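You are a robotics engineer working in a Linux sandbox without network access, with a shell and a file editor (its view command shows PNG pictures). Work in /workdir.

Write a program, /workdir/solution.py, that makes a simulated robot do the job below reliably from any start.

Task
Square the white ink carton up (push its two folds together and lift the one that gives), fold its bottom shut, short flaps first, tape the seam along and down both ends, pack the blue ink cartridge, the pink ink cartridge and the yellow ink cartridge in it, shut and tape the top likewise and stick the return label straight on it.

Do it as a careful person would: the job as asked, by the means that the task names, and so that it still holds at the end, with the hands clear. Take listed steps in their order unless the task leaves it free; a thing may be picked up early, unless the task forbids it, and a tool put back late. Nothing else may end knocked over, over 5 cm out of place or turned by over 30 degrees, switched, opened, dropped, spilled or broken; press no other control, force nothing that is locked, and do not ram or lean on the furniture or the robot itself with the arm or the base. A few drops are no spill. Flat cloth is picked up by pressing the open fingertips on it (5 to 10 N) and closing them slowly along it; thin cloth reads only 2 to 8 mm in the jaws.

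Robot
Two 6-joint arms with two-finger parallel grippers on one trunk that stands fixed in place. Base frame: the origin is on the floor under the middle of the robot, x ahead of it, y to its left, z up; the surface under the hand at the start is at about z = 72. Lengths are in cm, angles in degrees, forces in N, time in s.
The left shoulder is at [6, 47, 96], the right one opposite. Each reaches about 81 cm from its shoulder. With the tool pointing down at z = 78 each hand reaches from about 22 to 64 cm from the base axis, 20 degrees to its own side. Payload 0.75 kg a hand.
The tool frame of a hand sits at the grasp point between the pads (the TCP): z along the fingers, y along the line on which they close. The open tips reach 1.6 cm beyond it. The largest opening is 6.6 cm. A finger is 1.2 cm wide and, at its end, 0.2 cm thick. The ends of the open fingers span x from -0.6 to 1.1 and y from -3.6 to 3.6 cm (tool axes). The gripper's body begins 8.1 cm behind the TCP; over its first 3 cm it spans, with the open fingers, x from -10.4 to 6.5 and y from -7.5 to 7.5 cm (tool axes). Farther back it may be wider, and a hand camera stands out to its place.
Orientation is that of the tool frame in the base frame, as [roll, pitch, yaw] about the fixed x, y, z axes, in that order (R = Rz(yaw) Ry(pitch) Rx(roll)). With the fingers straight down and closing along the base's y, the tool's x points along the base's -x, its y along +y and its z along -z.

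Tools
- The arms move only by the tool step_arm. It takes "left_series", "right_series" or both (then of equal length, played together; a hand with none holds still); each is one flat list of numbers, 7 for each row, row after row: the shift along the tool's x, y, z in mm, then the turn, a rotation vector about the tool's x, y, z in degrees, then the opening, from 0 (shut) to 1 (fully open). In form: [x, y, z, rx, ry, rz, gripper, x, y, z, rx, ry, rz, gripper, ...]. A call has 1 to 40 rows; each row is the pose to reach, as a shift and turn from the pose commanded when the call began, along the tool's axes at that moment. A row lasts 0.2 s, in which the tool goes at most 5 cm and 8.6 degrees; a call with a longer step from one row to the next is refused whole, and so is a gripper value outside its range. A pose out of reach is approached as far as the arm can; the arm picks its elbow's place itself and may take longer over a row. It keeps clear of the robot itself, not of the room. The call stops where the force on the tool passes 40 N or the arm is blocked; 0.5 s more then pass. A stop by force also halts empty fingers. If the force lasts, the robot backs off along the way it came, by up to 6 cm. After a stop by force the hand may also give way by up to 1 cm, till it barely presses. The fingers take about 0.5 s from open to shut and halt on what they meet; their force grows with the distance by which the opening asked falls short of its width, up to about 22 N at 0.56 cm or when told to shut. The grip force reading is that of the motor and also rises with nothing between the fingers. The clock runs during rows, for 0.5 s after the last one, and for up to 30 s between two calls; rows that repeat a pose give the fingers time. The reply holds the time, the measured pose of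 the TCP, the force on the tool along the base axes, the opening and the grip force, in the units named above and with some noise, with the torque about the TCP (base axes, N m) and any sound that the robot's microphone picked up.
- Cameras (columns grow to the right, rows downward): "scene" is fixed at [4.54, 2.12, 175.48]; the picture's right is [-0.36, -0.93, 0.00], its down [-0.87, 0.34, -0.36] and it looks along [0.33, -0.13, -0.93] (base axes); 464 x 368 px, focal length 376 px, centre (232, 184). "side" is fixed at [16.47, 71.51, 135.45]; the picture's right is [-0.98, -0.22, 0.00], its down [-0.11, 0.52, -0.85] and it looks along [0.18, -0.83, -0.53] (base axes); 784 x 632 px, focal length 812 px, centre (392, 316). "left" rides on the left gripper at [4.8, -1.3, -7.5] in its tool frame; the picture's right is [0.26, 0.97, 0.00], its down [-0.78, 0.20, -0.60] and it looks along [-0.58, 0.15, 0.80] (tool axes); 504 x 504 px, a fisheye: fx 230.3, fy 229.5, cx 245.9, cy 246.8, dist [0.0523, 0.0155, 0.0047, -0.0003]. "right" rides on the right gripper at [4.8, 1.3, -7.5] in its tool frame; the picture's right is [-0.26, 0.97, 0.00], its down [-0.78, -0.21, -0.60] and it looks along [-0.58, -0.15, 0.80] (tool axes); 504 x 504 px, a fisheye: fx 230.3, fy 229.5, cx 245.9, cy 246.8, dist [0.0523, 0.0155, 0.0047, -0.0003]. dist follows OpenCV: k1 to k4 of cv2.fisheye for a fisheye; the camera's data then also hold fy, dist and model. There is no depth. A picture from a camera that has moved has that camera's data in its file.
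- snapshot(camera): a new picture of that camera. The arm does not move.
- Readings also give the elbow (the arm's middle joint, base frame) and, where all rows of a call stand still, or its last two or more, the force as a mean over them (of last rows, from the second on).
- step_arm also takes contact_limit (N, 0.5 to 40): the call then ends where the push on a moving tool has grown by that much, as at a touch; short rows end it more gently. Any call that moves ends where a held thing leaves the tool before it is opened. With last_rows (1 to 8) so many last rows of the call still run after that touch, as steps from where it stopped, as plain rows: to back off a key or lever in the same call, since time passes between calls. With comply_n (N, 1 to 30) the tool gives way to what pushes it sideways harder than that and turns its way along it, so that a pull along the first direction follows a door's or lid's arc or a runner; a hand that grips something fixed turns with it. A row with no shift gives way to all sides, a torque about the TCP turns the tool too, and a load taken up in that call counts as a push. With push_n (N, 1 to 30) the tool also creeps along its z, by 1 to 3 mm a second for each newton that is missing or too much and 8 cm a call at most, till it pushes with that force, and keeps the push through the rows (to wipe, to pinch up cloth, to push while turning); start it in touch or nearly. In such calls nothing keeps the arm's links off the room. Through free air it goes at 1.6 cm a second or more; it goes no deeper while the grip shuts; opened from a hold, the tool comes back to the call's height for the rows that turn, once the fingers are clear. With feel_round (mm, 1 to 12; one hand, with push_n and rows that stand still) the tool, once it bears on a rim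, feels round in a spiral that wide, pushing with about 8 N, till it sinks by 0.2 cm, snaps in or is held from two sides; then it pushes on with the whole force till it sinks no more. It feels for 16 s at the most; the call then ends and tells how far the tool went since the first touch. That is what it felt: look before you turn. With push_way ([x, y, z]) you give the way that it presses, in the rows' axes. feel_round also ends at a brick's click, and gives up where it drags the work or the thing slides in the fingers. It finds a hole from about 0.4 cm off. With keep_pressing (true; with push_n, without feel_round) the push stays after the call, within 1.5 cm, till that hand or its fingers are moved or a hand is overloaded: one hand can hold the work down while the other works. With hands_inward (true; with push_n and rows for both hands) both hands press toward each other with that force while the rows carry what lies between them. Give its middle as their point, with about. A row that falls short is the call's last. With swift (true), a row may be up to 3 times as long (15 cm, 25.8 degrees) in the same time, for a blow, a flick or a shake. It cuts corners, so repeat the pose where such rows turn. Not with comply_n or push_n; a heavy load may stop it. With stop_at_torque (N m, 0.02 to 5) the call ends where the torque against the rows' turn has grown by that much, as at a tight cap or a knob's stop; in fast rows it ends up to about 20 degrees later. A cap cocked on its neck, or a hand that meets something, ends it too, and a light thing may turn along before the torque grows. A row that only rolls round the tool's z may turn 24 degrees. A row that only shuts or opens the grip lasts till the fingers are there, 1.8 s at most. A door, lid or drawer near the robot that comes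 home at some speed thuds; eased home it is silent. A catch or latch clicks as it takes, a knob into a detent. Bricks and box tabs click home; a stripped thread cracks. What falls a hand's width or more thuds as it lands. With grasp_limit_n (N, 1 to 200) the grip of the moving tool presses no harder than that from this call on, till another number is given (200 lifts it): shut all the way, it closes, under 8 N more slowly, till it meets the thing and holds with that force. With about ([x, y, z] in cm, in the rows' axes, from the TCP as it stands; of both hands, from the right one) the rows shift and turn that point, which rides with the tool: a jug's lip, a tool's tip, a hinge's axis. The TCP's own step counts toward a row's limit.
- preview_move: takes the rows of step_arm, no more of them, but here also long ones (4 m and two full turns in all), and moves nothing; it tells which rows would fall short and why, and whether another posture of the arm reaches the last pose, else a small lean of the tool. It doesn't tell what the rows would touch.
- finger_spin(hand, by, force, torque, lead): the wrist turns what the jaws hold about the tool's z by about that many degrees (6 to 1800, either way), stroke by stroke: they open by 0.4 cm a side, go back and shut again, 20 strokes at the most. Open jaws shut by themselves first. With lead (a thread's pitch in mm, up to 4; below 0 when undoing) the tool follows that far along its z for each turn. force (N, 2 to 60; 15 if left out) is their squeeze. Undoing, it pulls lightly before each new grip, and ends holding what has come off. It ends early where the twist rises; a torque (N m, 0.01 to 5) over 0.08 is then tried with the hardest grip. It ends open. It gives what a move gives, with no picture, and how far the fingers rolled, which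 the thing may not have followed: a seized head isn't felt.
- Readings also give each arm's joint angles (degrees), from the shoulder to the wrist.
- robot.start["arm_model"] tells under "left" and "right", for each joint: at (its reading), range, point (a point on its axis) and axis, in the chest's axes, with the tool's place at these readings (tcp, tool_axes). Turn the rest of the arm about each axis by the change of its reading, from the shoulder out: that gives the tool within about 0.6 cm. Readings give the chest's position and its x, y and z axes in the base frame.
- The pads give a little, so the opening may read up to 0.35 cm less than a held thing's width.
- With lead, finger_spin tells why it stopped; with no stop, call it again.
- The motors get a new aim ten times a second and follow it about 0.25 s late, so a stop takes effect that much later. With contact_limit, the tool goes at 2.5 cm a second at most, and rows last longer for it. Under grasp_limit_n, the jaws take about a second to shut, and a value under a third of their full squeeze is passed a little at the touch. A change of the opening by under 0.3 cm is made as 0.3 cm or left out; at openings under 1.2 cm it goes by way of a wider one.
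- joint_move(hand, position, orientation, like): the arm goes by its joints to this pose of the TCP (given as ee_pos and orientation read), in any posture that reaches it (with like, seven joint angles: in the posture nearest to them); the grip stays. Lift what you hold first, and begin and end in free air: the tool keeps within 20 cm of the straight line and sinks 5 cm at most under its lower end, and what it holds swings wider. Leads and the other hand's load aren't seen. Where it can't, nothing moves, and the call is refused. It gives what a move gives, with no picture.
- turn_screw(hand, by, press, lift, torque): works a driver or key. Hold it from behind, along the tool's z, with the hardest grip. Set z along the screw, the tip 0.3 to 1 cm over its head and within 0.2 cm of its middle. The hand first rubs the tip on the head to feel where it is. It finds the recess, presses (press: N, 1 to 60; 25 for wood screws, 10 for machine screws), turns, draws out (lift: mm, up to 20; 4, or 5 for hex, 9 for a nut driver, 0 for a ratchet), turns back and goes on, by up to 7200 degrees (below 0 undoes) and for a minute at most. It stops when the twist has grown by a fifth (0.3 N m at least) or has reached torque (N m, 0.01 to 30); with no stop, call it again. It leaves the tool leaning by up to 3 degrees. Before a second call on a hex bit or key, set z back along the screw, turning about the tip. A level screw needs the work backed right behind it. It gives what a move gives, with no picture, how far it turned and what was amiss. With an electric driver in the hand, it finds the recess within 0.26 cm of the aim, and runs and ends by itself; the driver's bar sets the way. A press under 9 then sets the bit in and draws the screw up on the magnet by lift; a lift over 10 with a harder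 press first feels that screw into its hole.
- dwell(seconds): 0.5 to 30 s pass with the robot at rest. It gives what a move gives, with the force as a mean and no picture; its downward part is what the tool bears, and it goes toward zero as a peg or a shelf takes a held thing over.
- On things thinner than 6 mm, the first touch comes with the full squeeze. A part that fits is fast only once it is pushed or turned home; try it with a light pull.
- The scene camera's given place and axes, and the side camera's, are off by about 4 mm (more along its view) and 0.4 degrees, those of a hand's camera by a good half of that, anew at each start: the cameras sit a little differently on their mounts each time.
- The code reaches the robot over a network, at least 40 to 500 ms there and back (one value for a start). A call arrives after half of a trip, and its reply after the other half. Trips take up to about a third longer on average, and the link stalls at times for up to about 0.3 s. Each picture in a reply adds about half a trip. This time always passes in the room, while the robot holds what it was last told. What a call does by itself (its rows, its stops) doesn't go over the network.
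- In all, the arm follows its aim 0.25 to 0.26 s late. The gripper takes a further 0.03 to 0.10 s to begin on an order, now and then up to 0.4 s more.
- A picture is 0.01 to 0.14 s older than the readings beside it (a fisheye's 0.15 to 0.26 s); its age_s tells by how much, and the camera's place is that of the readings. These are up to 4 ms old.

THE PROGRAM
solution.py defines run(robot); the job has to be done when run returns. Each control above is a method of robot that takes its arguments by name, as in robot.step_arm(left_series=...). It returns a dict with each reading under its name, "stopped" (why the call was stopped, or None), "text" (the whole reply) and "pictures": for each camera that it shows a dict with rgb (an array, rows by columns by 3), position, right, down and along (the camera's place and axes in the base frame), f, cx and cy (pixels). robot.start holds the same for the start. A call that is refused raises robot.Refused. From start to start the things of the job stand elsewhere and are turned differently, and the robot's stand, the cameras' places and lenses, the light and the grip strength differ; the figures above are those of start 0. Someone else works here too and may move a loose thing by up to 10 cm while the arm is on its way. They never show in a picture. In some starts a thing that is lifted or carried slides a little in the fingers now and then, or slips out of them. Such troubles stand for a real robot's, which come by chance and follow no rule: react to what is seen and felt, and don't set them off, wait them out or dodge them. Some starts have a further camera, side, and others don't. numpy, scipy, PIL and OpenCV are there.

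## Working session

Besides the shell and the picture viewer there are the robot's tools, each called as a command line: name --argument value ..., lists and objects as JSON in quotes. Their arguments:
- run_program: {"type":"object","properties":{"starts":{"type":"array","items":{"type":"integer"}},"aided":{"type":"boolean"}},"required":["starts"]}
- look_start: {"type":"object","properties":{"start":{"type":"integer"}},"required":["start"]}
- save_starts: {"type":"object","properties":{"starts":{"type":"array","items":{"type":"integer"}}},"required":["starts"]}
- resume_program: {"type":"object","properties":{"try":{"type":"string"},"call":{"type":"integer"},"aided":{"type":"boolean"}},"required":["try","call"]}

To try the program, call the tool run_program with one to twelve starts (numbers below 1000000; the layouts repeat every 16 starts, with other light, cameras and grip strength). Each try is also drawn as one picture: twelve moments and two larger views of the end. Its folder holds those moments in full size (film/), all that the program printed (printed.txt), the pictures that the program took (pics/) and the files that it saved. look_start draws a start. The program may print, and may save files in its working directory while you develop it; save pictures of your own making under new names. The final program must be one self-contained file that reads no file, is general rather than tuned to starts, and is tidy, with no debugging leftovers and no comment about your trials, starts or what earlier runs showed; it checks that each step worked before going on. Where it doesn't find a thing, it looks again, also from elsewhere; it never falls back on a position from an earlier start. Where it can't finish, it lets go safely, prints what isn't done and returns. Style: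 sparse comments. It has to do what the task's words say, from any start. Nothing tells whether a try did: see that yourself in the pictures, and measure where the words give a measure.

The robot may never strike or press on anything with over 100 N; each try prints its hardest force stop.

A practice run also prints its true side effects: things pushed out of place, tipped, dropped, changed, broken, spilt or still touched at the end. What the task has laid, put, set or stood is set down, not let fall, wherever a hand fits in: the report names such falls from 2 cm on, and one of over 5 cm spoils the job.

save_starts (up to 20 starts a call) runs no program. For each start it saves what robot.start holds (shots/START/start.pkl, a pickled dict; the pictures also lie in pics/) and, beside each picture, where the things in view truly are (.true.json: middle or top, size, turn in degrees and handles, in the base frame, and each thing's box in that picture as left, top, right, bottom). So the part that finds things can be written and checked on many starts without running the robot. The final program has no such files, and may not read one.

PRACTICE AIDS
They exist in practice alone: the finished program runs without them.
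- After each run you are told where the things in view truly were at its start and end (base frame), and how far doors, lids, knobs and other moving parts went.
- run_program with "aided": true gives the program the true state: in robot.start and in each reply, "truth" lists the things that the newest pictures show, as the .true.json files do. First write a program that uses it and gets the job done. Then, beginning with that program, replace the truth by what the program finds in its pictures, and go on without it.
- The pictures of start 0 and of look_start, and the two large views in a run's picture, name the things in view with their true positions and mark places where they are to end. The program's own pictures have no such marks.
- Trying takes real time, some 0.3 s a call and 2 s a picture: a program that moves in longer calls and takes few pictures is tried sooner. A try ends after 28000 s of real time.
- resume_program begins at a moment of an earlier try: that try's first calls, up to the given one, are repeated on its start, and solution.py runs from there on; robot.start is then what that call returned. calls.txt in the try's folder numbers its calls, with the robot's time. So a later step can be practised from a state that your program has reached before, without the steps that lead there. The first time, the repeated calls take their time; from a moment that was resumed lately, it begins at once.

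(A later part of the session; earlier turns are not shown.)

```bash
cd /workdir; cat dev/job.py
```

```text
HALF, CARD, FLAP = np.array([11.15, 7.68]), 0.35, 7.5
RIM = {'down': 17.4, 'up': 9.95}
SPOT, WORK_YAW = np.array([42., -9]), 143
OTHER = {'left': 'right', 'right': 'left', 'short': 'long', 'long': 'short'}
FACING = {'left': np.eye(4), 'right': pose(R=rot(Z, 180))}
ORIENTATIONS = [(azimuth, tilt, roll) for azimuth in range(0, 360, 20) for tilt in (0, 12, 24, 36, 48, 60)
                for roll in range(0, 360, 30) if tilt or not roll]
CARTRIDGE = np.array([1.5, 4.5, 2.6])


class Failed(Exception):
    pass


class Carton:
    """The standing carton: its frame lies level with the short flaps' hinges, x toward the left hand's end."""

    def __init__(self, x, y, yaw, way, skew=90.):
        self.middle, self.yaw, self.way, self.skew = np.array([x, y]), wrap(yaw - 100, 180) + 100, way, skew
        self.frame = placed(x, y, TABLE + RIM[way], self.yaw)
        self.bent = {'short': 0, 'long': 0}

    def hinge(self, hand, kind):
        """A flap's frame: x out of the carton, y along the hinge."""
        if kind == 'short':
            return self.frame @ FACING[hand] @ pose(HALF[0] * X)
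        return self.frame @ FACING[hand] @ pose(R=rot(Z, -90 if self.yaw > 90 else 90)) @ pose([HALF[1], 0, 0.4])

    def flaps(self, *kinds):
        return [span([-CARD / 2, -HALF[int(kind == 'short')], 0], [CARD / 2, HALF[int(kind == 'short')], FLAP],
                     self.hinge(hand, kind) @ pose(R=rot(Y, -self.bent[kind]))) for hand in HANDS for kind in kinds if kind]

    def wall(self, hand, kind):
        width = HALF[int(kind == 'short')]
        return span([-CARD / 2, -width, -RIM[self.way]], [CARD / 2, width, 0], self.hinge(hand, kind))

    def box(self, above=8., out=None):
        out = out or 0.3 + FLAP * sin(-min(0, *self.bent.values()))
        half = HALF * [1, sin(self.skew)] + [HALF[1] * abs(cos(self.skew)) + out, out]
        return span([*-half, -RIM[self.way]], [*half, above], self.frame)

    def beyond(self, hand, kind):
        """The other hand's half of the room."""
        return span([-40, -40, -20], [-HALF[int(kind == 'long')] - 0.7, 40, 40], self.hinge(hand, kind))


def on_flap(hinge, angle, radius, off=0.35, along=0.):
    return apply(hinge, rot(Y, -angle) @ [off, along, radius])


def both(function):
    return {hand: function(hand) for hand in HANDS}


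def series(stages):
    return both(lambda hand: [stage[hand] for stage in stages])


def corner_grips(frame, diagonal, skew, depth, tilt, slant=0, roll=0, back=0.):
    """Both hands with their open jaws astride opposite upright edges, so far below the frame."""
    half = (skew if diagonal > 0 else 180 - skew) / 2
    edge = placed(*HALF[0] * X + diagonal * HALF[1] * rot(Z, skew) @ X - depth * Z, diagonal * half)
    point = [CARD / 2 / sin(half) - 3.3 * cos(half) * cos(slant), 3.3 * sin(half)**2 / cos(half) * sin(slant), 0]
    grip = edge @ tip_pose(point + (back + 0.55 * cos(tilt)) * rot(Z, slant) @ X, toward(180 + slant, tilt, roll))
    return both(lambda hand: frame @ FACING[hand] @ grip)


def diagonal_heading(diagonal, skew=90):
    return heading(HALF[0] * X + diagonal * HALF[1] * rot(Z, skew) @ X)


def steer(rig, carton):
    """Turns and slides the carton to the working place by its edges."""
    for _ in range(5):
        if np.linalg.norm(carton.middle - SPOT) < 2 and abs(carton.yaw - WORK_YAW) < 6:
            return carton
        turn = WORK_YAW - carton.yaw

        def stages(diagonal, part, tilt, slant):
            end = Carton(*SPOT, carton.yaw + part * turn, carton.way).frame
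            grips = lambda frame, back=0: corner_grips(frame, diagonal, carton.skew, 2.5, tilt, slant, back=back)
            return series([grips(carton.frame, 4), *[grips(blend(carton.frame, end, s)) for s in np.linspace(0, 1, 4)], grips(end, 4)])

        option, _ = choose(rig, itertools.product((1, -1), np.linspace(0, 1, 21), (40, 50, 60), (0, -20, 20)), stages, rig.room('carton'), 0.7,
                           dislike=lambda diagonal, part, tilt, slant: abs(turn) * (1 - part) / 5 + abs(slant) / 80)
        path, opening = stages(*option), sin((carton.skew if option[0] > 0 else 180 - carton.skew) / 2)
        rig.swing(**path, grip=both(lambda hand: opening))
        rig.learn(*HANDS)
        rig.go(**both(lambda hand: path[hand][1]), speed=1, hold=1)
        rig.go(**both(lambda hand: path[hand][2:-1]), speed=1.2, turn=3, hold=1)
        rig.go(**both(lambda hand: path[hand][-1]), hold=1)
        carton = see_carton(rig, Carton(*SPOT, carton.yaw + option[1] * turn, carton.way, carton.skew))
    raise Failed('the carton does not come to the working place')


def fingertip(rig, hand, points, boxes, allowed, spared=2.4):
    """Poses that lead shut fingertips along some points."""
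    shifts = np.array([pose(point) for point in points])

    def along(*orientation):
        return {hand: shifts @ tip_pose([0, 0, 0], toward(*orientation))}

    option, _ = choose(rig, [o for o in ORIENTATIONS if allowed(toward(*o)[:, 2])], along, boxes, spared=spared,
                       dislike=lambda azimuth, tilt, roll: tilt / 200)
    return list(along(*option)[hand])


def splay(rig, carton, kind, angle):
    """Bends a pair of flaps outward to make room for the hand."""

    def path(hand):
        points = [on_flap(carton.hinge(hand, kind), a, 6, -0.4) for a in np.linspace(35, -angle, 5)]
        boxes = [*rig.room('carton'), carton.beyond(hand, kind), carton.box(0), *carton.flaps(OTHER[kind])]
        return fingertip(rig, hand, [points[0] + 5 * Z, *points, points[-1] + 4 * Z, points[-1] + 10 * Z], boxes, lambda z: z[2] < -0.9)

    paths = both(path)
    rig.swing(**paths, grip=both(lambda hand: 0))
    rig.learn(*HANDS)
    rig.go(**both(lambda hand: paths[hand][1:-2]), speed=1.2)
    rig.wait(6)
    rig.go(**both(lambda hand: paths[hand][-2:]), speed=1.5)
    carton.bent[kind] = -0.55 * angle
    rig.boxes['carton'] = carton.box()
    trace(rig, 'splayed')


def fold(rig, carton, kind, hands, angle):
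    """Pushes flaps over with the fingertips, which stay on them."""
    start = carton.bent[kind]

    def path(hand):
        hinge = carton.hinge(hand, kind)
        along = -3.2 * (kind == 'short' and hand == 'right')
        points = [on_flap(hinge, a, r, along=along) for a, r in ((start - 22, 10), (start - 22, 8.5), *[(a, 5.5) for a in np.linspace(start - 10, angle, 6)])]
        boxes = [*rig.room('carton'), carton.box(0, 0.2), *carton.flaps('long' if kind == 'short' else None)]
        boxes += [carton.beyond(hand, kind)] if len(hands) > 1 else hand_boxes(rig.arms[OTHER[hand]].goal)
        return fingertip(rig, hand, [points[0] + 5 * Z, *points[1:]], boxes, lambda z: z @ hinge[:3, 0] < (0.55 if start else 0.2) * z[2])

    paths = {hand: path(hand) for hand in hands}
    rig.swing(**paths, grip={hand: 0 for hand in hands})
    rig.learn(*hands)
    rig.go(**{hand: paths[hand][1:5] for hand in hands}, speed=1.2)
    trace(rig, 'half')
    rig.go(**{hand: paths[hand][5:] for hand in hands}, speed=1.2)
    trace(rig, 'folded', 'side scene')


def withdraw(rig, carton, kind, hands):
    """Lets folded flaps come up gently."""
    path = lambda hand: [tip_pose(on_flap(carton.hinge(hand, kind), a, r), rig.arms[hand].goal[:3, :3]) for a, r in ((60, 6), (35, 7.5), (20, 13))]
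    rig.go(**{hand: path(hand) for hand in hands}, push={hand: 0 * Z for hand in hands}, speed=1.5, hold=1)


def crease(rig, carton, hand):
    """Pinches a short flap against its wall, so that it stays down."""
    hinge = carton.hinge(hand, 'short')

    def stages(azimuth, tilt, along):
        return {hand: [hinge @ tip_pose([-inside, along, z], toward(azimuth, tilt)) for inside, z in ((2.2, 9), (2.2, -2.7), (0.5, -2.7), (0.7, 0), (0.7, 10))]}

    options = itertools.product([side + turn for side in (90, -90) for turn in (-20, -10, 0, 10, 20)], (0, 8, 16), (-2, -1, 0, 1, 2))
    option, _ = choose(rig, options, stages, [*rig.room('carton'), *carton.flaps('long'), *hand_boxes(rig.arms[OTHER[hand]].goal)], 1,
                       dislike=lambda azimuth, tilt, along: abs(abs(azimuth) - 90) / 100 + abs(along) / 20)
    above, astride, shut, loose, clear = stages(*option)[hand]
    rig.swing(**{hand: [above, astride, shut]}, grip={hand: 1})
    rig.learn(hand)
    rig.go(**{hand: astride}, speed=1.2, push={hand: -4 * Z}, hold=1)
    rig.go(**{hand: shut}, speed=0.3, grip={hand: 0.26}, ease=True)
    trace(rig, 'creased', 'side scene')
    rig.wait(6)
    rig.go(**{hand: loose}, speed=0.8, grip={hand: 0.4}, push={hand: 0 * Z}, hold=1)
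    rig.go(**{hand: clear}, hold=1)
    trace(rig, 'sprung')


def shut(rig, carton):
    """Short flaps first: the left one is creased and the right one held down, till a long flap traps them."""
    fold(rig, carton, 'short', HANDS, 102)
    rig.wait(2)
    withdraw(rig, carton, 'short', ['left'])
    crease(rig, carton, 'left')
    rig.save('creased')
    fold(rig, carton, 'long', ['left'], 92)
    rig.go(left=rig.left.goal, push={'left': -8 * Z}, hold=1)
    rig.go(right=shifted(rig.right.goal, 10 * Z))
    trace(rig, 'unpinned')
    fold(rig, carton, 'long', ['right'], 95)
    rig.wait(6)
    withdraw(rig, carton, 'long', HANDS)
    trace(rig, 'shut', 'side scene')


def pack(rig, carton):
    """Stands the cartridges across the carton, clear of the right short flap's swing."""
    left_out = list(see_cartridges(rig))
    arm = rig.right
    for slot in (-6, -2, 2):
        found = see_cartridges(rig)
        name = min(left_out, key=lambda name: found[name][0, 3])
        K = found[name]
        floor = 0.35 if abs(slot) < 2.2 else 0.8
        walls = [carton.wall(hand, kind) for hand in HANDS for kind in carton.bent] + carton.flaps(*carton.bent)

        def stages(side, tilt, lean, shift, turned):
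            grip = tip_pose([0, shift, 0.6], toward(side, tilt))
            pick = K @ pose(R=rot(Y, lean)) @ grip
            put = carton.frame @ placed(slot, 0, floor + CARTRIDGE[2] - RIM['up'], turned) @ grip
            return {'right': [shifted(pick, 9 * Z), pick, shifted(put, 17 * Z), put]}

        option, _ = choose(rig, itertools.product((90, -90), range(-15, 21, 5), (0, -8, 8), (0, -1, 1), (0, 180)), stages,
                           rig.room('carton', name) + walls, 0.65, spared=0, margin=1,
                           dislike=lambda side, tilt, lean, shift, turned: abs(tilt) / 100 + abs(lean) / 20 + abs(shift) / 5)
        over, pick, above, put = stages(*option)['right']
        rig.swing(right=[over, pick, above, put], grip={'right': 0.8})
        rig.learn('right')
        rig.go(right=pick, speed=1.2)
        rig.jaws(right=0, options={'grasp_limit_n': 14})
        trace(rig, 'gripped')
        print(arm.opening)
        del rig.boxes[name]
        arm.cargo = apply(inverse(pick) @ K, box_points(span(-CARTRIDGE, CARTRIDGE), 3))
        rig.go(right=over, speed=1.5)
        rig.swing(right=[above, put])
        rig.go(right=shifted(put, 7 * Z), speed=2)
        rig.learn('right')
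        rig.go(right=put, speed=1)
        trace(rig, 'put', 'scene side')
        arm.cargo = np.zeros((0, 3))
        rig.jaws(right=0.56)
        rig.go(right=above, speed=2)
        left_out.remove(name)
        trace(rig, 'packed')
    rig.jaws(right=1, options={'grasp_limit_n': 200})


GUN_GRIP = pose([-19, 3.3, -0.9], np.diag([1., -1, -1]))
GUN_BODY = span([-16.3, -1.2, -2.9], [1.2, 11.3, 2.9])


def gun_path(gun, yaw, tilt):
    """From lying to hanging: the head stays down while the handle, rising, tips in the jaws."""
    grip = gun @ GUN_GRIP @ pose(R=rot(Y, -tilt) @ rot(Z, yaw))
    rise = lambda angle: shifted(grip, 19 * (sin(angle) * Z + (1 - cos(angle)) * gun[:3, 0]))
    return [rise(angle) for angle in np.linspace(0, 42 - tilt, 3)] + [shifted(rise(42 - tilt), 9 * Z)]


def choose_gun_grip(rig, gun):
    def stages(yaw, tilt):
        return {'right': gun_path(gun, yaw, tilt)}

    option, _ = choose(rig, itertools.product(range(-10, 11, 2), (0, 10, 20, 30)), stages, rig.room('gun'), 0.7,
                       dislike=lambda yaw, tilt: abs(yaw) / 10 - tilt / 100)
    return gun_path(gun, *option)


def take_gun(rig):
    arm = rig.right
    rig.swing(**PARKED)
    gun = see_gun(rig)
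    path = choose_gun_grip(rig, gun)
    rig.swing(right=[path[0] @ pose(-9 * Z), *path], grip={'right': 0.8})
    rig.learn('right')
    rig.go(right=path[0], speed=1.2)
    rig.jaws(right=0)
    del rig.boxes['gun']
    arm.load, arm.load_at = 5, np.array([5, -1.5, 4])
    rig.go(right=path[1:], speed=1.2)
    hold = see_held_gun(rig)
    print('hold', hold, arm.opening)
    arm.load_at, arm.cargo = apply(hold, [-12, 5, 0]), apply(hold, box_points(GUN_BODY, 3))
    return gun


def return_gun(rig, gun):
    arm = rig.right
    path = choose_gun_grip(rig, gun)[::-1]
    rig.swing(right=path)
    rig.go(right=path[1:], speed=1)
    arm.load, arm.cargo, arm.point = 0, np.zeros((0, 3)), TIP
    rig.jaws(right=0.8)
    rig.go(right=path[-1] @ pose(-11 * Z), speed=2, hold=1)
    rig.boxes['gun'] = span([-29.5, -1.2, -2.9], [1.2, 11.3, 2.9], gun)
    rig.swing(**PARKED)
    see_gun(rig)


class Seam:
    """Leads the gun's roller: x along the seam from the right end, z above the shut flaps."""

    def __init__(self, rig, carton):
        self.rig, self.frame = rig, shifted(carton.frame, 0.52 * Z)
        self.lead, self.fix, self.cant = np.zeros(3), np.zeros(3), 0.5
        self.hold = see_held_gun(rig)
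        rig.right.point = self.hold[:3, 3]

    def pose(self, x, z, lean):
        gun = pose(self.lead + [x, 0, z], rot(Y, lean) @ rot(X, self.cant) @ np.column_stack([-Z, -X, Y]))
        return self.frame @ gun @ inverse(self.hold)

    def sight(self):
        hold = see_held_gun(self.rig)
        self.fix = see_roller(self.rig, hold)
        self.hold = hold @ pose(self.fix)

    def roll(self, *way, push=(0, 0), within=0.8):
        """Goes some way and makes up for what the roller then lacks; tells whether tape was heard to run."""
        x, z, lean = way[-1]
        free = np.array([abs(push[0]) <= abs(push[1]), 1, abs(push[1]) <= abs(push[0])])
        for _ in range(3):
            self.rig.go(right=[self.pose(*place) for place in way], push={'right': self.frame[:3, :3] @ [push[0], 0, push[1]]}, speed=0.6, hold=2)
            gun = inverse(self.frame) @ self.rig.right.at @ see_held_gun(self.rig) @ pose(self.fix)
            lack = ([x, 0, z] - gun[:3, 3]) * free
            self.cant -= max(0, math.degrees(math.asin(gun[1, 0])) - 2.5)
            self.lead = np.clip(self.lead + 0.8 * lack, -2.5, 2.5)
            seam_report(self, (x, z, lean), push, gun)
            if np.linalg.norm(lack) < within and abs(lack[1]) < 0.55:
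                break
            way = way[-1:]
        return self.rig.heard('rip') > 0

    def press(self, x, z, lean):
        """Presses on an end wall till the tape takes; gives that force."""
        self.rig.heard('rip')
        for force in range(6, 14, 2):
            if self.roll((x, z, lean), push=(-np.sign(x) * force, 0), within=1):
                break
        return force


def tape(rig, carton):
    seam = Seam(rig, carton)
    end = HALF[0] + CARD / 2 + ROLLER
    middle = lambda z: seam.frame @ tip_pose([5, 0, z], toward(180, 40))
    side = lambda z: seam.frame @ tip_pose([4, -5.6, z], toward(123, 40, -90))
    rig.swing(left=[middle(9), middle(0), side(0)], grip={'left': 1})
    rig.learn('left')
    rig.go(left=middle(0.2), speed=1, hold=1)
    rig.go(left=middle(0.2), push={'left': -14 * Z}, hold=1)
    rig.boxes['carton'] = carton.box(1)
    rig.swing(right=[seam.pose(*place) for place in ((-9, 7, -15), (-end, -4, -15), (0, ROLLER, 15), (end, 0, 54), (end, -5, 56))], speed=2.5)
    rig.go(right=seam.pose(-7, 3, -15), speed=1, hold=2)
    rig.learn('right')
    seam.sight()
    rig.save('hover')
    seam.roll((-end - 1.5, 3, -15), (-end - 1.2, -4, -15), within=0.5)
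    force = seam.press(-end, -4, -15)
    seam.roll((-end, -0.8, -15), push=(force + 1, 2))
    seam.roll((-end - 0.4, -0.2, -15), (-end - 0.2, 2, -12))
    seam.roll((-10.6, 2, -8))
    force, silent = 8, 0
    for x in np.linspace(-10.6, 10.4, 9):
        silent = 0 if seam.roll((x, ROLLER, np.interp(x, [-10, 10], [-8, 28])), push=(2, -force), within=0.7 if x > 10 else 2) else silent + 1
        force = min(12, force + 2 * (silent > 1))
        if -4 < x < -2:
            rig.go(left=middle(4), push={'left': 0 * Z}, hold=0)
            rig.go(left=[side(3), side(0.2)], grip={'left': 0}, ease=True, speed=1.5, hold=1)
            rig.go(left=side(0.2), push={'left': -14 * Z}, hold=1)
    rig.save('far', seam={k: v for k, v in seam.__dict__.items() if k != 'rig'})
    seam.roll((10.8, 1.9, 32), (end + 0.6, 1, 56), within=1)
    seam.roll((end + 0.9, -1.9, 56), within=0.6)
    force = seam.press(end, -1.9, 56)
    seam.roll((end, -5.1, 56), push=(-force - 1, -2))
    trace(rig, 'leg', 'side scene')
    for lean in (42, 34, 26):
        seam.roll((end, -5.1, lean), push=(-6, 0), within=2)
        if rig.heard('snap'):
            break
    rig.go(right=[seam.pose(end + 3, -5, 40), seam.pose(end + 3.5, 6, 40)], push={'right': 0 * Z}, speed=1.5, hold=1)
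    rig.go(left=side(9), push={'left': 0 * Z}, hold=1)
    trace(rig, 'taped', 'side scene')
```

```bash
cd /workdir; cat dev/calib.py dev/see.py dev/truth.py dev/dbg.py dev/env.py
```

```text
PARKED = {'left': np.array([12., -30, 112, 0, 85, 0]), 'right': np.array([-12., -30, 112, 0, 85, 0])}
SURVEY = [(-7, -15, 128, 0, 55, -100), (0, -5, 125, 45, 55, -90), (15, 5, 118, 55, 50, -20), (28, 2, 118, 30, 35, 40),
          (36, 22, 71, 0, 92, 115), (42, 8, 100, 0, 55, 10), (48, 4, 118, -50, 50, 70), (22, -15, 128, -35, 60, 125)]
GRAIN_SCALE = 6
GRAIN_GRID = np.dstack(np.meshgrid(np.arange(16, 92, 1 / GRAIN_SCALE), np.arange(-76, 76, 1 / GRAIN_SCALE), TABLE, indexing='ij'))
FINGER_CORNERS = np.array([[0.9, -3.3, 1.6], [0.9, 3.3, 1.6]])


def blur(image, sigma):
    return cv2.GaussianBlur(image, (0, 0), sigma)


def is_wood(rgb):
    hue, saturation, value = cv2.split(cv2.cvtColor(rgb, cv2.COLOR_RGB2HSV))
    return (hue > 11) & (hue < 33) & (saturation > 75) & (value > 50)


def grain(camera):
    """The table's grain as seen from straight above, and where it is seen."""
    image = camera.sample(GRAIN_GRID)
    mask = cv2.morphologyEx(is_wood(image).astype(np.uint8), cv2.MORPH_CLOSE, np.ones((3, 3)))
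    mask = cv2.erode(mask, np.ones((7, 7))).astype(np.float32)
    rays = camera.T[:3, 3] - GRAIN_GRID
    mask *= rays[..., 2] / (rays**2).sum(2) * camera.focal[0] > 2
    smooth = lambda a, sigma: blur(a * mask, sigma) / (blur(mask, sigma) + 1e-3)
    shade = np.log(image[..., :2].astype(np.float32).sum(2) + 20)
    bands = smooth(shade, 1) - smooth(shade, 6)
    return bands / np.sqrt(smooth(bands**2, 12) + 1e-5) * mask, mask


def match_grain(view, chart, half, search):
    """Places in a view, the same places in the chart, and weights that are low along the grain."""
    found = []
    padded = np.pad(chart[0], search)
    for i in range(half, view[0].shape[0] - half, 20):
        for j in range(half, view[0].shape[1] - half, 20):
            patch = np.s_[i - half:i + half + 1, j - half:j + half + 1]
            if view[1][patch].mean() < 0.6 or chart[1][patch].mean() < 0.5:
                continue
            region = padded[i - half:i + half + 1 + 2 * search, j - half:j + half + 1 + 2 * search]
            scores = cv2.matchTemplate(region, view[0][patch], cv2.TM_CCORR_NORMED)
            _, top, _, (v, u) = cv2.minMaxLoc(scores)
            if top < 0.35 or min(u, v) == 0 or max(u, v) == 2 * search:
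                continue
            n = scores[u - 1:u + 2, v - 1:v + 2]
            cross = (n[0, 0] + n[2, 2] - n[0, 2] - n[2, 0]) / 4
            curvature = -np.array([[n[0, 1] + n[2, 1] - 2 * top, cross], [cross, n[1, 0] + n[1, 2] - 2 * top]])
            sharp, axes = np.linalg.eigh(curvature)
            if sharp[0] > 1e-6:
                d = np.linalg.solve(curvature, [(n[2, 1] - n[0, 1]) / 2, (n[1, 2] - n[1, 0]) / 2]).clip(-1, 1)
                d = np.append(d + [u - search, v - search], 0) / GRAIN_SCALE
                found.append((GRAIN_GRID[i, j], GRAIN_GRID[i, j] + d, (axes * (sharp / sharp[1])**0.75) @ axes.T * top))
    return [np.array(column) for column in zip(*found)]


def finger_corners(views):
    """The pixels of the open fingers' corners: they are what stays dark in all views."""
    bright = np.max([view.rgb.max(2) for view in views], 0).astype(np.float32)
    found = []
    for corner in FINGER_CORNERS:
        u, v = views[0].project(apply(views[0].T @ inverse(views[0].in_hand), corner)).round().astype(int)
        window = cv2.resize(bright[v - 25:v + 25, u - 25:u + 25], None, fx=4, fy=4)
        rows, columns = np.nonzero(window < np.percentile(window, [8, 60]).mean())
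        k = np.argmax(-np.sign(corner[1]) * columns - 1.5 * rows)
        found.append((np.array([columns[k], rows[k]]) + 0.5) / 4 - 0.5 + [u - 25, v - 25])
    return np.array(found)


def fit_arms(scene, views):
    """Joint offsets, camera mounts and the scene camera's error that make all views of the grain agree."""
    scale = np.r_[[0.4] * 6, np.tile(np.r_[[1] * 3, [3] * 3, [0.25] * 6], 2)]
    corners = {hand: finger_corners([view for view in views if view.name == hand]) for hand in HANDS}
    given = scene.T

    def place(u):
        x = u * scale
        arms = {hand: (p[:6], nudge(p[6:])) for hand, p in zip(HANDS, x[6:].reshape(2, 12))}
        scene.T = given @ nudge(x)
        for view in views:
            view.tool = chain(view.name, view.angles + arms[view.name][0])[0]
            view.T = view.tool @ arms[view.name][1] @ view.in_hand
        return arms

    def residuals(u):
        place(u)
        errors = [np.einsum('nij,nj->ni', weights, (view.on_plane(seen, Z * TABLE) - scene.on_plane(charted, Z * TABLE))[:, :2]).ravel() / spread
                  for view, seen, charted, weights in pairs]
        for hand in HANDS:
            view = next(view for view in views if view.name == hand)
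            errors += [(view.project(apply(view.tool, FINGER_CORNERS)) - corners[hand]).ravel() / 3] * 12
        return np.concatenate(errors + [u / 2] * 4)

    u = np.zeros(len(scale))
    for half, search, spread in ((30, 40, 1.), (30, 18, 0.4), (22, 7, 0.25), (20, 3, 0.2)):
        chart, pairs = grain(scene), []
        for view in views:
            found = match_grain(grain(view), chart, half, search)
            if found:
                pairs.append((view, view.project(found[0]), scene.project(found[1]), found[2]))
        u = least_squares(residuals, u, loss='cauchy', max_nfev=15).x
        arms = place(u)
    counts = {hand: sum(len(p[1]) for p in pairs if p[0].name == hand) for hand in HANDS}
    good = min(counts.values()) > 100 and np.median(np.abs(residuals(u))) * spread < 0.05
    print(counts, np.median(np.abs(residuals(u))) * spread, (u * scale)[:6], '\n', (u * scale)[6:].reshape(2, 12))
    place(u)
    return good, arms, inverse(given) @ scene.T


def calibrate(rig):
    rig.go(**PARKED, grip={'left': 1, 'right': 1}, speed=4, hold=1)
    scene, views = rig.picture('scene'), []
    for angles in SURVEY:
        rig.go(**{hand: angles * MIRROR[hand] for hand in HANDS}, speed=4, hold=1)
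        views += [rig.picture(hand) for hand in HANDS]
    good, arms, rig.scene_fix = fit_arms(scene, views)
    for hand, arm in rig.arms.items():
        arm.offset, arm.mount = arms[hand]
        arm.aim = arm.aim + arm.offset
    return good


def ramp(values, low, high):
    return np.clip((values - low) / (high - low), 0, 1).astype(np.float32)


def corners(box):
    frame, half = box
    return apply(frame, half * list(itertools.product((-1, 1), repeat=3)))


def disc(x, y, radius, *heights):
    return np.array([[x + radius * cos(a), y + radius * sin(a), z] for a in range(0, 360, 12) for z in heights])


def outline(camera, solids):
    """Points on the joint outline of convex solids, and points just ahead of them, as weights on all their corners."""
    points, total = np.vstack(solids), sum(map(len, solids))
    view = apply(inverse(camera.T), points)
    flat, pixels = (1000 * view[:, :2] / view[:, 2:]).astype(np.float32), camera.project(points)
    firsts = np.cumsum([0, *map(len, solids)])
    hulls = [first + cv2.convexHull(flat[first:last], returnPoints=False).ravel() for first, last in zip(firsts, firsts[1:])]
    here, ahead = [], []
    for rim in hulls:
        for i, j in zip(rim, np.roll(rim, -1)):
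            count = round(np.linalg.norm(pixels[i] - pixels[j]) / 2.5)
            a, b = np.eye(1, total, i)[0], np.eye(1, total, j)[0]
            for t in (np.arange(count) + 0.5) / max(count, 1):
                p = (a + t * (b - a)) @ view
                if all(other is rim or cv2.pointPolygonTest(flat[other], tuple(1000 * p[:2] / p[2]), True) < -1 for other in hulls):
                    here.append(a + t * (b - a))
                    ahead.append(a + (t + 0.01) * (b - a))
    return np.array(here), np.array(ahead)


def fit_outline(camera, likeness, solids, start, spread, searches=(6, 3, 2, 2)):
    """Adjusts the numbers that place some solids till these cover what is bright; gives also the share of outline found."""
    x = start = np.asarray(start, float)
    for search in searches:
        here, ahead = outline(camera, solids(x))
        seen = lambda weights, x: camera.project(weights @ np.vstack(solids(x)))
        pixels = seen(here, x)
        normals = (seen(ahead, x) - pixels) @ [[0, -1], [1, 0]]
        normals /= np.linalg.norm(normals, axis=1, keepdims=True)
        steps = np.arange(-search - 1.5, search + 1.6, 0.25)
        across = (pixels[:, None] + steps[:, None] * normals[:, None]).astype(np.float32)
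        profiles = cv2.remap(likeness, across[..., 0], across[..., 1], cv2.INTER_LINEAR, borderValue=math.nan)
        drops = np.nan_to_num(sum(profiles[:, k:k - 12] - profiles[:, 12 - k:len(steps) - k] for k in range(5)) / 5)
        best = (drops * (1 - 0.25 * (steps[6:-6] / search)**2)).argmax(1)
        weights = ramp(drops.max(1), 0.15, 0.5)
        targets = pixels + steps[6 + best, None] * normals
        errors = lambda x: ((seen(here, x) - targets) * normals).sum(1)
        x = least_squares(lambda x: np.r_[weights * errors(x), *[(x - start) / spread / 3] * 9], x, loss='cauchy', f_scale=search / 4, x_scale=spread, max_nfev=12).x
    return x, np.mean(weights * (np.abs(errors(x)) < 1.2))


def coolness(camera):
    """High for blue, zero for grey and low for wood and tape; unknown outside a fisheye's circle."""
    r, g, b = cv2.split(blur(camera.rgb.astype(np.float32), 0.7))
    ratio = (b - r) / (b + r + 15)
    if camera.dist is not None:
        ratio[np.hypot(*(np.indices(r.shape) - camera.centre[::-1, None, None])) > camera.bent(1.09) * camera.focal[1]] = math.nan
    return ratio


def rounded(box, radius):
    frame, half = box
    return np.vstack([corners((frame, half - radius * (1 - unit(way)))) for way in itertools.product((0, 1), repeat=3) if any(way)])


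ROLLER = 1.2
GUN_BLUE = [rounded(span([-29.4, 2.16, -1.4], [-16.35, 4.3, 1.5]), 0.4), disc(-10.54, 5.95, 3.67, 2.52)]
GUN_TAPE = np.vstack([disc(0, 0, ROLLER, -2.4, 2.4), disc(-10.54, 5.95, 5.35, -2.4, 2.4)])


def see_held_gun(rig):
    """The gun's frame, which lies in its roller, in the tool's; the handle turns, slides and twists between the pads."""
    camera, tool = rig.picture('right'), rig.right.at
    hold = lambda x: pose([0.35, x[1], 0.5], rot(Y, x[2]) @ rot(Z, x[3]) @ rot(X, x[4] + 180)) @ pose([-x[0], -3.25, 1.65])
    solids, likeness = lambda x: [apply(tool @ hold(x), part) for part in GUN_BLUE], coolness(camera)
    x, share = max((fit_outline(camera, likeness, solids, [-19.2, 0, droop, 0, -2.5], [0.5, 0.2, 10, 3, 1], (40, 25, 12, 6, 3, 2))
                    for droop in (-44, -34, -20)), key=lambda fit: fit[1])
    rig.fitted = np.r_[x, share]
    return hold(x)


def see_roller(rig, hold):
    """By how much the roller, hovering over the carton, lies off its reckoned place, in the gun's frame."""
    camera, gun = rig.picture('scene'), rig.right.at @ hold
    near = np.hypot(*(np.indices(camera.rgb.shape[:2]) - camera.project(gun[:3, 3])[::-1, None, None])) < 20
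    likeness = np.where(near, ramp(-coolness(camera), 0.08, 0.3), math.nan)
    x, share = fit_outline(camera, likeness, lambda x: [apply(gun, GUN_TAPE + [0, *x])], [0, 0], [1, 1], (7, 4, 2, 2))
    print('  roller seen', x, share)
    return np.array([0, *x])
def see_carton(rig, expected):
    r = rig.snap('scene', 'see')
    c = carton(r)
    t = c['']
    th = next((c[k]['now'] for k in ('left wall', 'right wall') if k in c), None) or 180 - c['back wall']['now']
    sign = 1 if expected.way == 'down' else -1
    mid = np.array([*t['centre'][:2], 0]) - 7.68 * rot(Z, t['yaw'] + 180) @ [math.cos(math.radians(th)), sign * math.sin(math.radians(th)), 0]
    found = Carton(*mid[:2], t['yaw'], expected.way, th if sign > 0 else 180 - th)
    found.bent = dict(expected.bent)
    print('carton', found.middle, found.yaw, found.skew, 'expected', expected.middle, expected.yaw)
    rig.boxes['carton'] = found.box()
    rig.known = found
    return found
def see_cartridges(rig):
    r = rig.snap('scene', 'see')
    return {t['name']: placed(*t['centre'], t['yaw']) for t in r['truth'] if t['name'].endswith('cartridge')}
def seam_report(seam, goal, push, gun):
    rig = seam.rig
    r = rig.last_truth
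    angles = lambda G: '%3.0f %4.1f' % (math.degrees(math.atan2(-G[0, 0], -G[2, 0])), math.degrees(math.asin(G[1, 0])))
    f = lambda v: ','.join('%.1f' % x for x in v)
    line = '  %s p%s seen %s %s' % (f(goal), list(map(int, push)), f(gun[:3, 3]), angles(gun))
    if r.get('truth') and thing(r, 'blue tape gun'):
        G = inverse(seam.frame) @ rig.right.at @ gun_in_tool(rig, r) @ pose([.4, .05, 0])
        line += ' true %s %s' % (f(G[:3, 3]), angles(G))
    print(line, 'lead', f(seam.lead), 'dr %.0f' % rig.fitted[2], ''.join(rig.sounds).replace(',', '').split())
def see_gun(rig):
    t = thing(rig.snap('scene', 'see'), 'blue tape gun')
    rig.boxes.pop('blue tape gun', None)
    rig.boxes['gun'] = (placed(*t['centre'], t['yaw']), np.array(t['size']) / 2)
    print('gun', t['centre'], t['yaw'], t['tilt'])
    return placed(*t['centre'], t['yaw']) @ pose([14.15, -5.05, 0])


import pickle, builtins, os
np.set_printoptions(precision=2, suppress=True, linewidth=200)
_out = open('out.txt', 'w')
def print(*a, **k):
    builtins.print(*a, **k, file=_out, flush=True)
_Rig = Rig
class Rig(_Rig):
    calls = -1
    ignore = ()
    def read(self, r):
        self.calls += 1
        with open('replies.txt', 'a') as f: f.write('#%d\n' % self.calls + r['text'] + '\n\n')
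        extra = [l[:170] for l in r['text'].split('\n') if l and not re.match(r'(left|right)_|chest|stops so far|time_s|(left|right) joints allow|picture|heard: (rip|snap)', l)]
        if extra and self.calls: print('  !!', self.calls, extra)
        return super().read(r)
    def plan(self, goals, speed, turn):
        rows = super().plan(goals, speed, turn)
        for h in goals:
            Q = np.array([r[h] for r in rows])
            if overrun(Q).any(): print('  !! limits', h, Q.min(0), Q.max(0))
            P = np.array([apply(chain(h, q)[0], hull(self.arms[h].grip)) for q in Q])
            boxes = {'platform': (pose([-10, 0, 80]), np.array([25, 70, 3.5]))}
            for t in self.reply.get('truth') or []:
                if t['name'].endswith('cartridge') or t['name'] == 'label feeder':
                    boxes[t['name']] = (pose(t['centre'], rot(Z, t['yaw'])), np.array(t['size']) / 2)
            for n, b in boxes.items():
                c = clearance(P, b)
                if c.min() < 0.3 and n not in self.ignore and (n in self.boxes or n == 'platform'): print('  !! near', h, n, '%.1f' % c.min())
        return rows
    def snap(self, cam, tag):
        r = self.robot.snapshot(camera=cam)
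        p = r['pictures'][cam]
        self.calls += 1
        self.last_truth = r
        pickle.dump(dict(cam=self.placed(cam, p).__dict__, pic=p, at={h: a.at for h, a in self.arms.items()}, q={h: a.q for h, a in self.arms.items()}, truth=r.get('truth')), open(f'{tag}_{cam}.pkl', 'wb'))
        cv2.imwrite(f'{tag}_{cam}.png', p['rgb'][..., ::-1])
        return r
    def picture(self, cam):
        return self.placed(cam, self.snap(cam, 'p%03d' % (self.calls + 1))['pictures'][cam])
    def save(self, tag, **extra):
        pickle.dump(dict(calls=self.calls, scene_fix=self.scene_fix, arms={h: dict(a.__dict__) for h, a in self.arms.items()}, **extra), open(f'ck_{tag}.pkl', 'wb'))
        print('checkpoint', tag, 'call', self.calls)
    def load(self, path, call=None):
        d = pickle.load(open('/workdir/runs/' + path, 'rb'))
        for h, a in self.arms.items():
            for k in set(d['arms'][h]) - {'reading', 'angles', 'opening', 'force'}: setattr(a, k, d['arms'][h][k])
        self.calls, self.scene_fix = d['calls'], d['scene_fix']
        if call:
            self.calls = call
            for a in self.arms.values(): a.restart()
        return d
SHORT = {'left wall': 'LW', 'right wall': 'RW', 'back wall': 'BW', 'left bottom flap': 'lb', 'right bottom flap': 'rb', 'front bottom flap': 'fb', 'back bottom flap': 'bb', 'left top flap': 'lt', 'right top flap': 'rt', 'front top flap': 'ft', 'back top flap': 'bt'}
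def state(r):
    s = ''
    for t in sorted(r.get('truth') or [], key=lambda t: t['name']):
        n = t['name'].replace('white ink carton', '').strip()
        if n in SHORT and round(t['now']) and n not in ('back wall', 'right wall'): s += ' %s=%d' % (SHORT[n], round(t['now']))
        elif n == '': s += ' C=%s/%d/%d' % (t['centre'], t['yaw'], t['tilt'])
    return s
def rep(rig, tag, cam=None, hands=HANDS, frame=np.eye(4)):
    r = rig.reply
    for c in (cam or '').split(): r = rig.snap(c, tag)
    f = lambda v, n=1: ','.join('%.*f' % (n, x) for x in v)
    print(tag, *['%s %s lag %s F %s |' % (h[0], f(apply(inverse(frame), rig.arms[h].tip)), f(rig.arms[h].lag @ frame[:3, :3]), f(rig.arms[h].force, 0)) for h in hands], state(r))
def thing(r, name):
    for t in r['truth']:
        if t['name'] == name: return t
def flat_frame(r):
    t = thing(r, 'white ink carton inside')
    R = rot(Z, t['yaw'] + 90)
    return pose(np.array([*t['top'][:2], 72]) + R @ X * 4.5, R)
def gun_state(rig, r):
    t = thing(r, 'blue tape gun')
    if t: print('   gun', t['centre'], t['yaw'], t['tilt'], 'in tool', apply(inverse(rig.right.at), [t['centre'], t.get('handles', [t['centre']])[0]]).ravel())
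def gunpose(p, psi, lam):
    t = rot(Z, psi) @ X
    l = math.radians(lam)
    u = -(math.cos(l) * Z + math.sin(l) * t); v = -(math.cos(l) * t - math.sin(l) * Z)
    return pose(p, np.column_stack([u, v, np.cross(u, v)]))
CAM = {'right': pose([4.8, 1.3, -7.5], Rotation.from_matrix(np.column_stack([[-0.26, 0.97, 0.00], [-0.78, -0.21, -0.60], [-0.58, -0.15, 0.80]])).as_matrix()),
       'left': pose([4.8, -1.3, -7.5], Rotation.from_matrix(np.column_stack([[0.26, 0.97, 0.00], [-0.78, 0.20, -0.60], [-0.58, 0.15, 0.80]])).as_matrix())}
def look_pose(hand, eye, at, up=Z, lift=22):
    eye = np.asarray(eye, float)
    along = unit(np.asarray(at, float) - eye)
    down = unit(-np.asarray(up, float) + along * np.dot(up, along))
    return pose(eye, np.column_stack([np.cross(down, along), down, along]) @ rot(X, -lift)) @ inverse(CAM[hand])

def carton(r):
    """Frame with origin mid-carton, x along F (as truth), from wall pivots."""
    return {t['name'].replace('white ink carton', '').strip(): t for t in r['truth'] if 'carton' in t['name']}

def true_boxes(rig, r):
    rig.boxes['leaflet'] = span([64, -26, 72], [85, 18, 98])
    for t in r['truth']:
        if t['name'].endswith('cartridge') or t['name'] in ('label feeder', 'blue tape gun'):
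            rig.boxes[t['name']] = (pose(t['centre'], rot(Z, t['yaw'])), np.array(t['size']) / 2)
def box_frame(r, z=89.55):
    c = carton(r)
    t = c['']
    R = rot(Z, t['yaw'] + 180)
    th = math.radians(c['left wall']['now']) if 'left wall' in c else math.pi / 2
    return pose(np.array([*t['centre'][:2], z]) + R @ [-7.5 * math.cos(th), -7.5 * math.sin(th), 0], R)
ORI = [(a, t, r) for a in range(-180, 180, 15) for t in (0, 10, 20, 30, 45, 60, 75) for r in range(-180, 180, 30) if t or r == 0]
RS = np.array([tip_pose([0, 0, 0], toward(*o)) for o in ORI])
def fixed(arm, tips, boxes, spared=1.2, dislike=0):
    paths = np.array([pose(p) for p in tips]) @ RS[:, None]
    k, cost = choose(arm, paths, boxes, skin=hull(0, spared), dislike=dislike)
    print(arm.hand, 'orientation', ORI[k], round(cost, 2))
    return RS[k]
def gun_in_tool(rig, r):
    t = thing(r, 'blue tape gun')
    c, h = apply(inverse(rig.right.at), [t['centre'], t['handles'][0]])
    side = np.sign(c[1] - h[1])
    d = c - h
    u = unit([d[0], 0, d[2]])
    v = side * Y
    R = np.column_stack([u, v, np.cross(u, v)])
    a = math.degrees(math.atan2(d @ v, d @ u) - math.atan2(1.75, 9.35))
    R = R @ rot(Z, a)
    return pose(c - R @ [-13.75, 5.1, 0], R)
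class GunTest:
    def __init__(s, rig, C):
        s.rig, s.C = rig, C
        s.psi = math.degrees(math.atan2(C[1, 0], C[0, 0]))
        s.refit()
    def refit(s):
        rig = s.rig
        s.GT = gun_in_tool(rig, rig.snap('scene', 'g'))
        rig.right.point = s.GT[:3, 3]
    def P(s, x, z, lam, y=0):
        G = gunpose(apply(s.C, [x, y, z]), s.psi, lam)
        return G @ inverse(s.GT)
    def R(s, t, c='side'):
        rig, C = s.rig, s.C
        G = inverse(C) @ rig.right.at @ s.GT
        line = '%s roller %s F %s op %.2f' % (t, G[:3, 3], np.round(rig.right.force @ C[:3, :3], 1), rig.right.opening)
        for k in c.split(): r = rig.snap(k, t)
        if c and thing(r, 'blue tape gun'):
            G = inverse(C) @ rig.right.at @ gun_in_tool(rig, r)
            line += ' | true %s lean %.0f side %.0f' % (G[:3, 3], math.degrees(math.atan2(-G[0, 0], -G[2, 0])), math.degrees(math.asin(G[1, 0])))
            line += ' ' + ' '.join(x for x in state(r).split() if x[:2] in ('fb', 'bb', 'LW')) + ' '.join(x['name'] for x in r['truth'] if 'tape' in x['name'] and 'gun' not in x['name'])
        print(line)
def heard(rig, what):
    return bool(re.search(r'heard:.*\b' + what, rig.reply['text']))
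def true_C(r):
    """Carton frame, upside down: origin mid-walls."""
    return box_frame(r, carton(r)['']['centre'][2])
def trace(rig, tag, cam='scene'):
    rig.traced = getattr(rig, 'traced', 0) + 1
    rep(rig, '%02d%s' % (rig.traced, tag), cam)
    r = pickle.load(open('%02d%s_%s.pkl' % (rig.traced, tag, cam.split()[-1]), 'rb'))
    if tag in ('put', 'packed', 'gripped') and hasattr(rig, 'known'):
        print('     ', [(t['name'][:4], list(np.round(apply(inverse(rig.known.frame), t['centre']), 1).astype(float).tolist()), round(wrap(t['yaw'] - rig.known.yaw, 180)), t['tilt']) for t in r['truth'] if 'cartridge' in t['name']])
import sys, glob, pickle, json, os, time
os.chdir('/workdir')
for _f in ('lib', 'rig', 'calib', 'see'):
    if os.path.exists(f'dev/{_f}.py'): exec(open(f'dev/{_f}.py').read())
np.set_printoptions(precision=2, suppress=True, linewidth=200)
def loadpic(f):
    d = pickle.load(open(f, 'rb'))
    c = Camera(d['pic']); c.__dict__.update(d['cam'])
    return c, d
def thing(d, name):
    return next((t for t in d['truth'] or [] if t['name'] == name), None)
def true_hold(d):
    t = thing(d, 'blue tape gun')
    if not t: return None
    c, h = apply(inverse(d['at']['right']), [t['centre'], t['handles'][0]])
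    v = np.sign(c[1] - h[1]) * Y
    d = c - h
    u = unit([d[0], 0, d[2]])
    R = np.column_stack([u, v, np.cross(u, v)])
    R = R @ rot(Z, math.degrees(math.atan2(d @ v, d @ u) - math.atan2(1.75, 9.35)))
    return pose(c - R @ [-14.15, 5.05, 0], R)
def ring(c, r, w, n=24):
    return np.array([[c[0] + r * cos(a), c[1] + r * sin(a), w] for a in np.linspace(0, 360, n, endpoint=False)])
def draw(im, cam, P, col=(0, 0, 255), s=1):
    for p in cam.project(P): cv2.circle(im, (int((p[0] + .5) * s * 8 - 4), int((p[1] + .5) * s * 8 - 4)), 8, col, -1, cv2.LINE_AA, 3)
def edges(box, n=20):
    F, h = box
    P = []
    for a in range(3):
        for s in itertools.product((-1, 1), repeat=2):
            for t in np.linspace(-1, 1, n): P.append(np.insert(np.array(s, float), a, t) * h)
    return apply(F, P)
def sheet(ims, cols, out='/tmp/a.png'):
    ims = list(ims) + [ims[0] * 0] * (-len(ims) % cols)
    cv2.imwrite(out, np.vstack([np.hstack(ims[i:i + cols]) for i in range(0, len(ims), cols)]))
```

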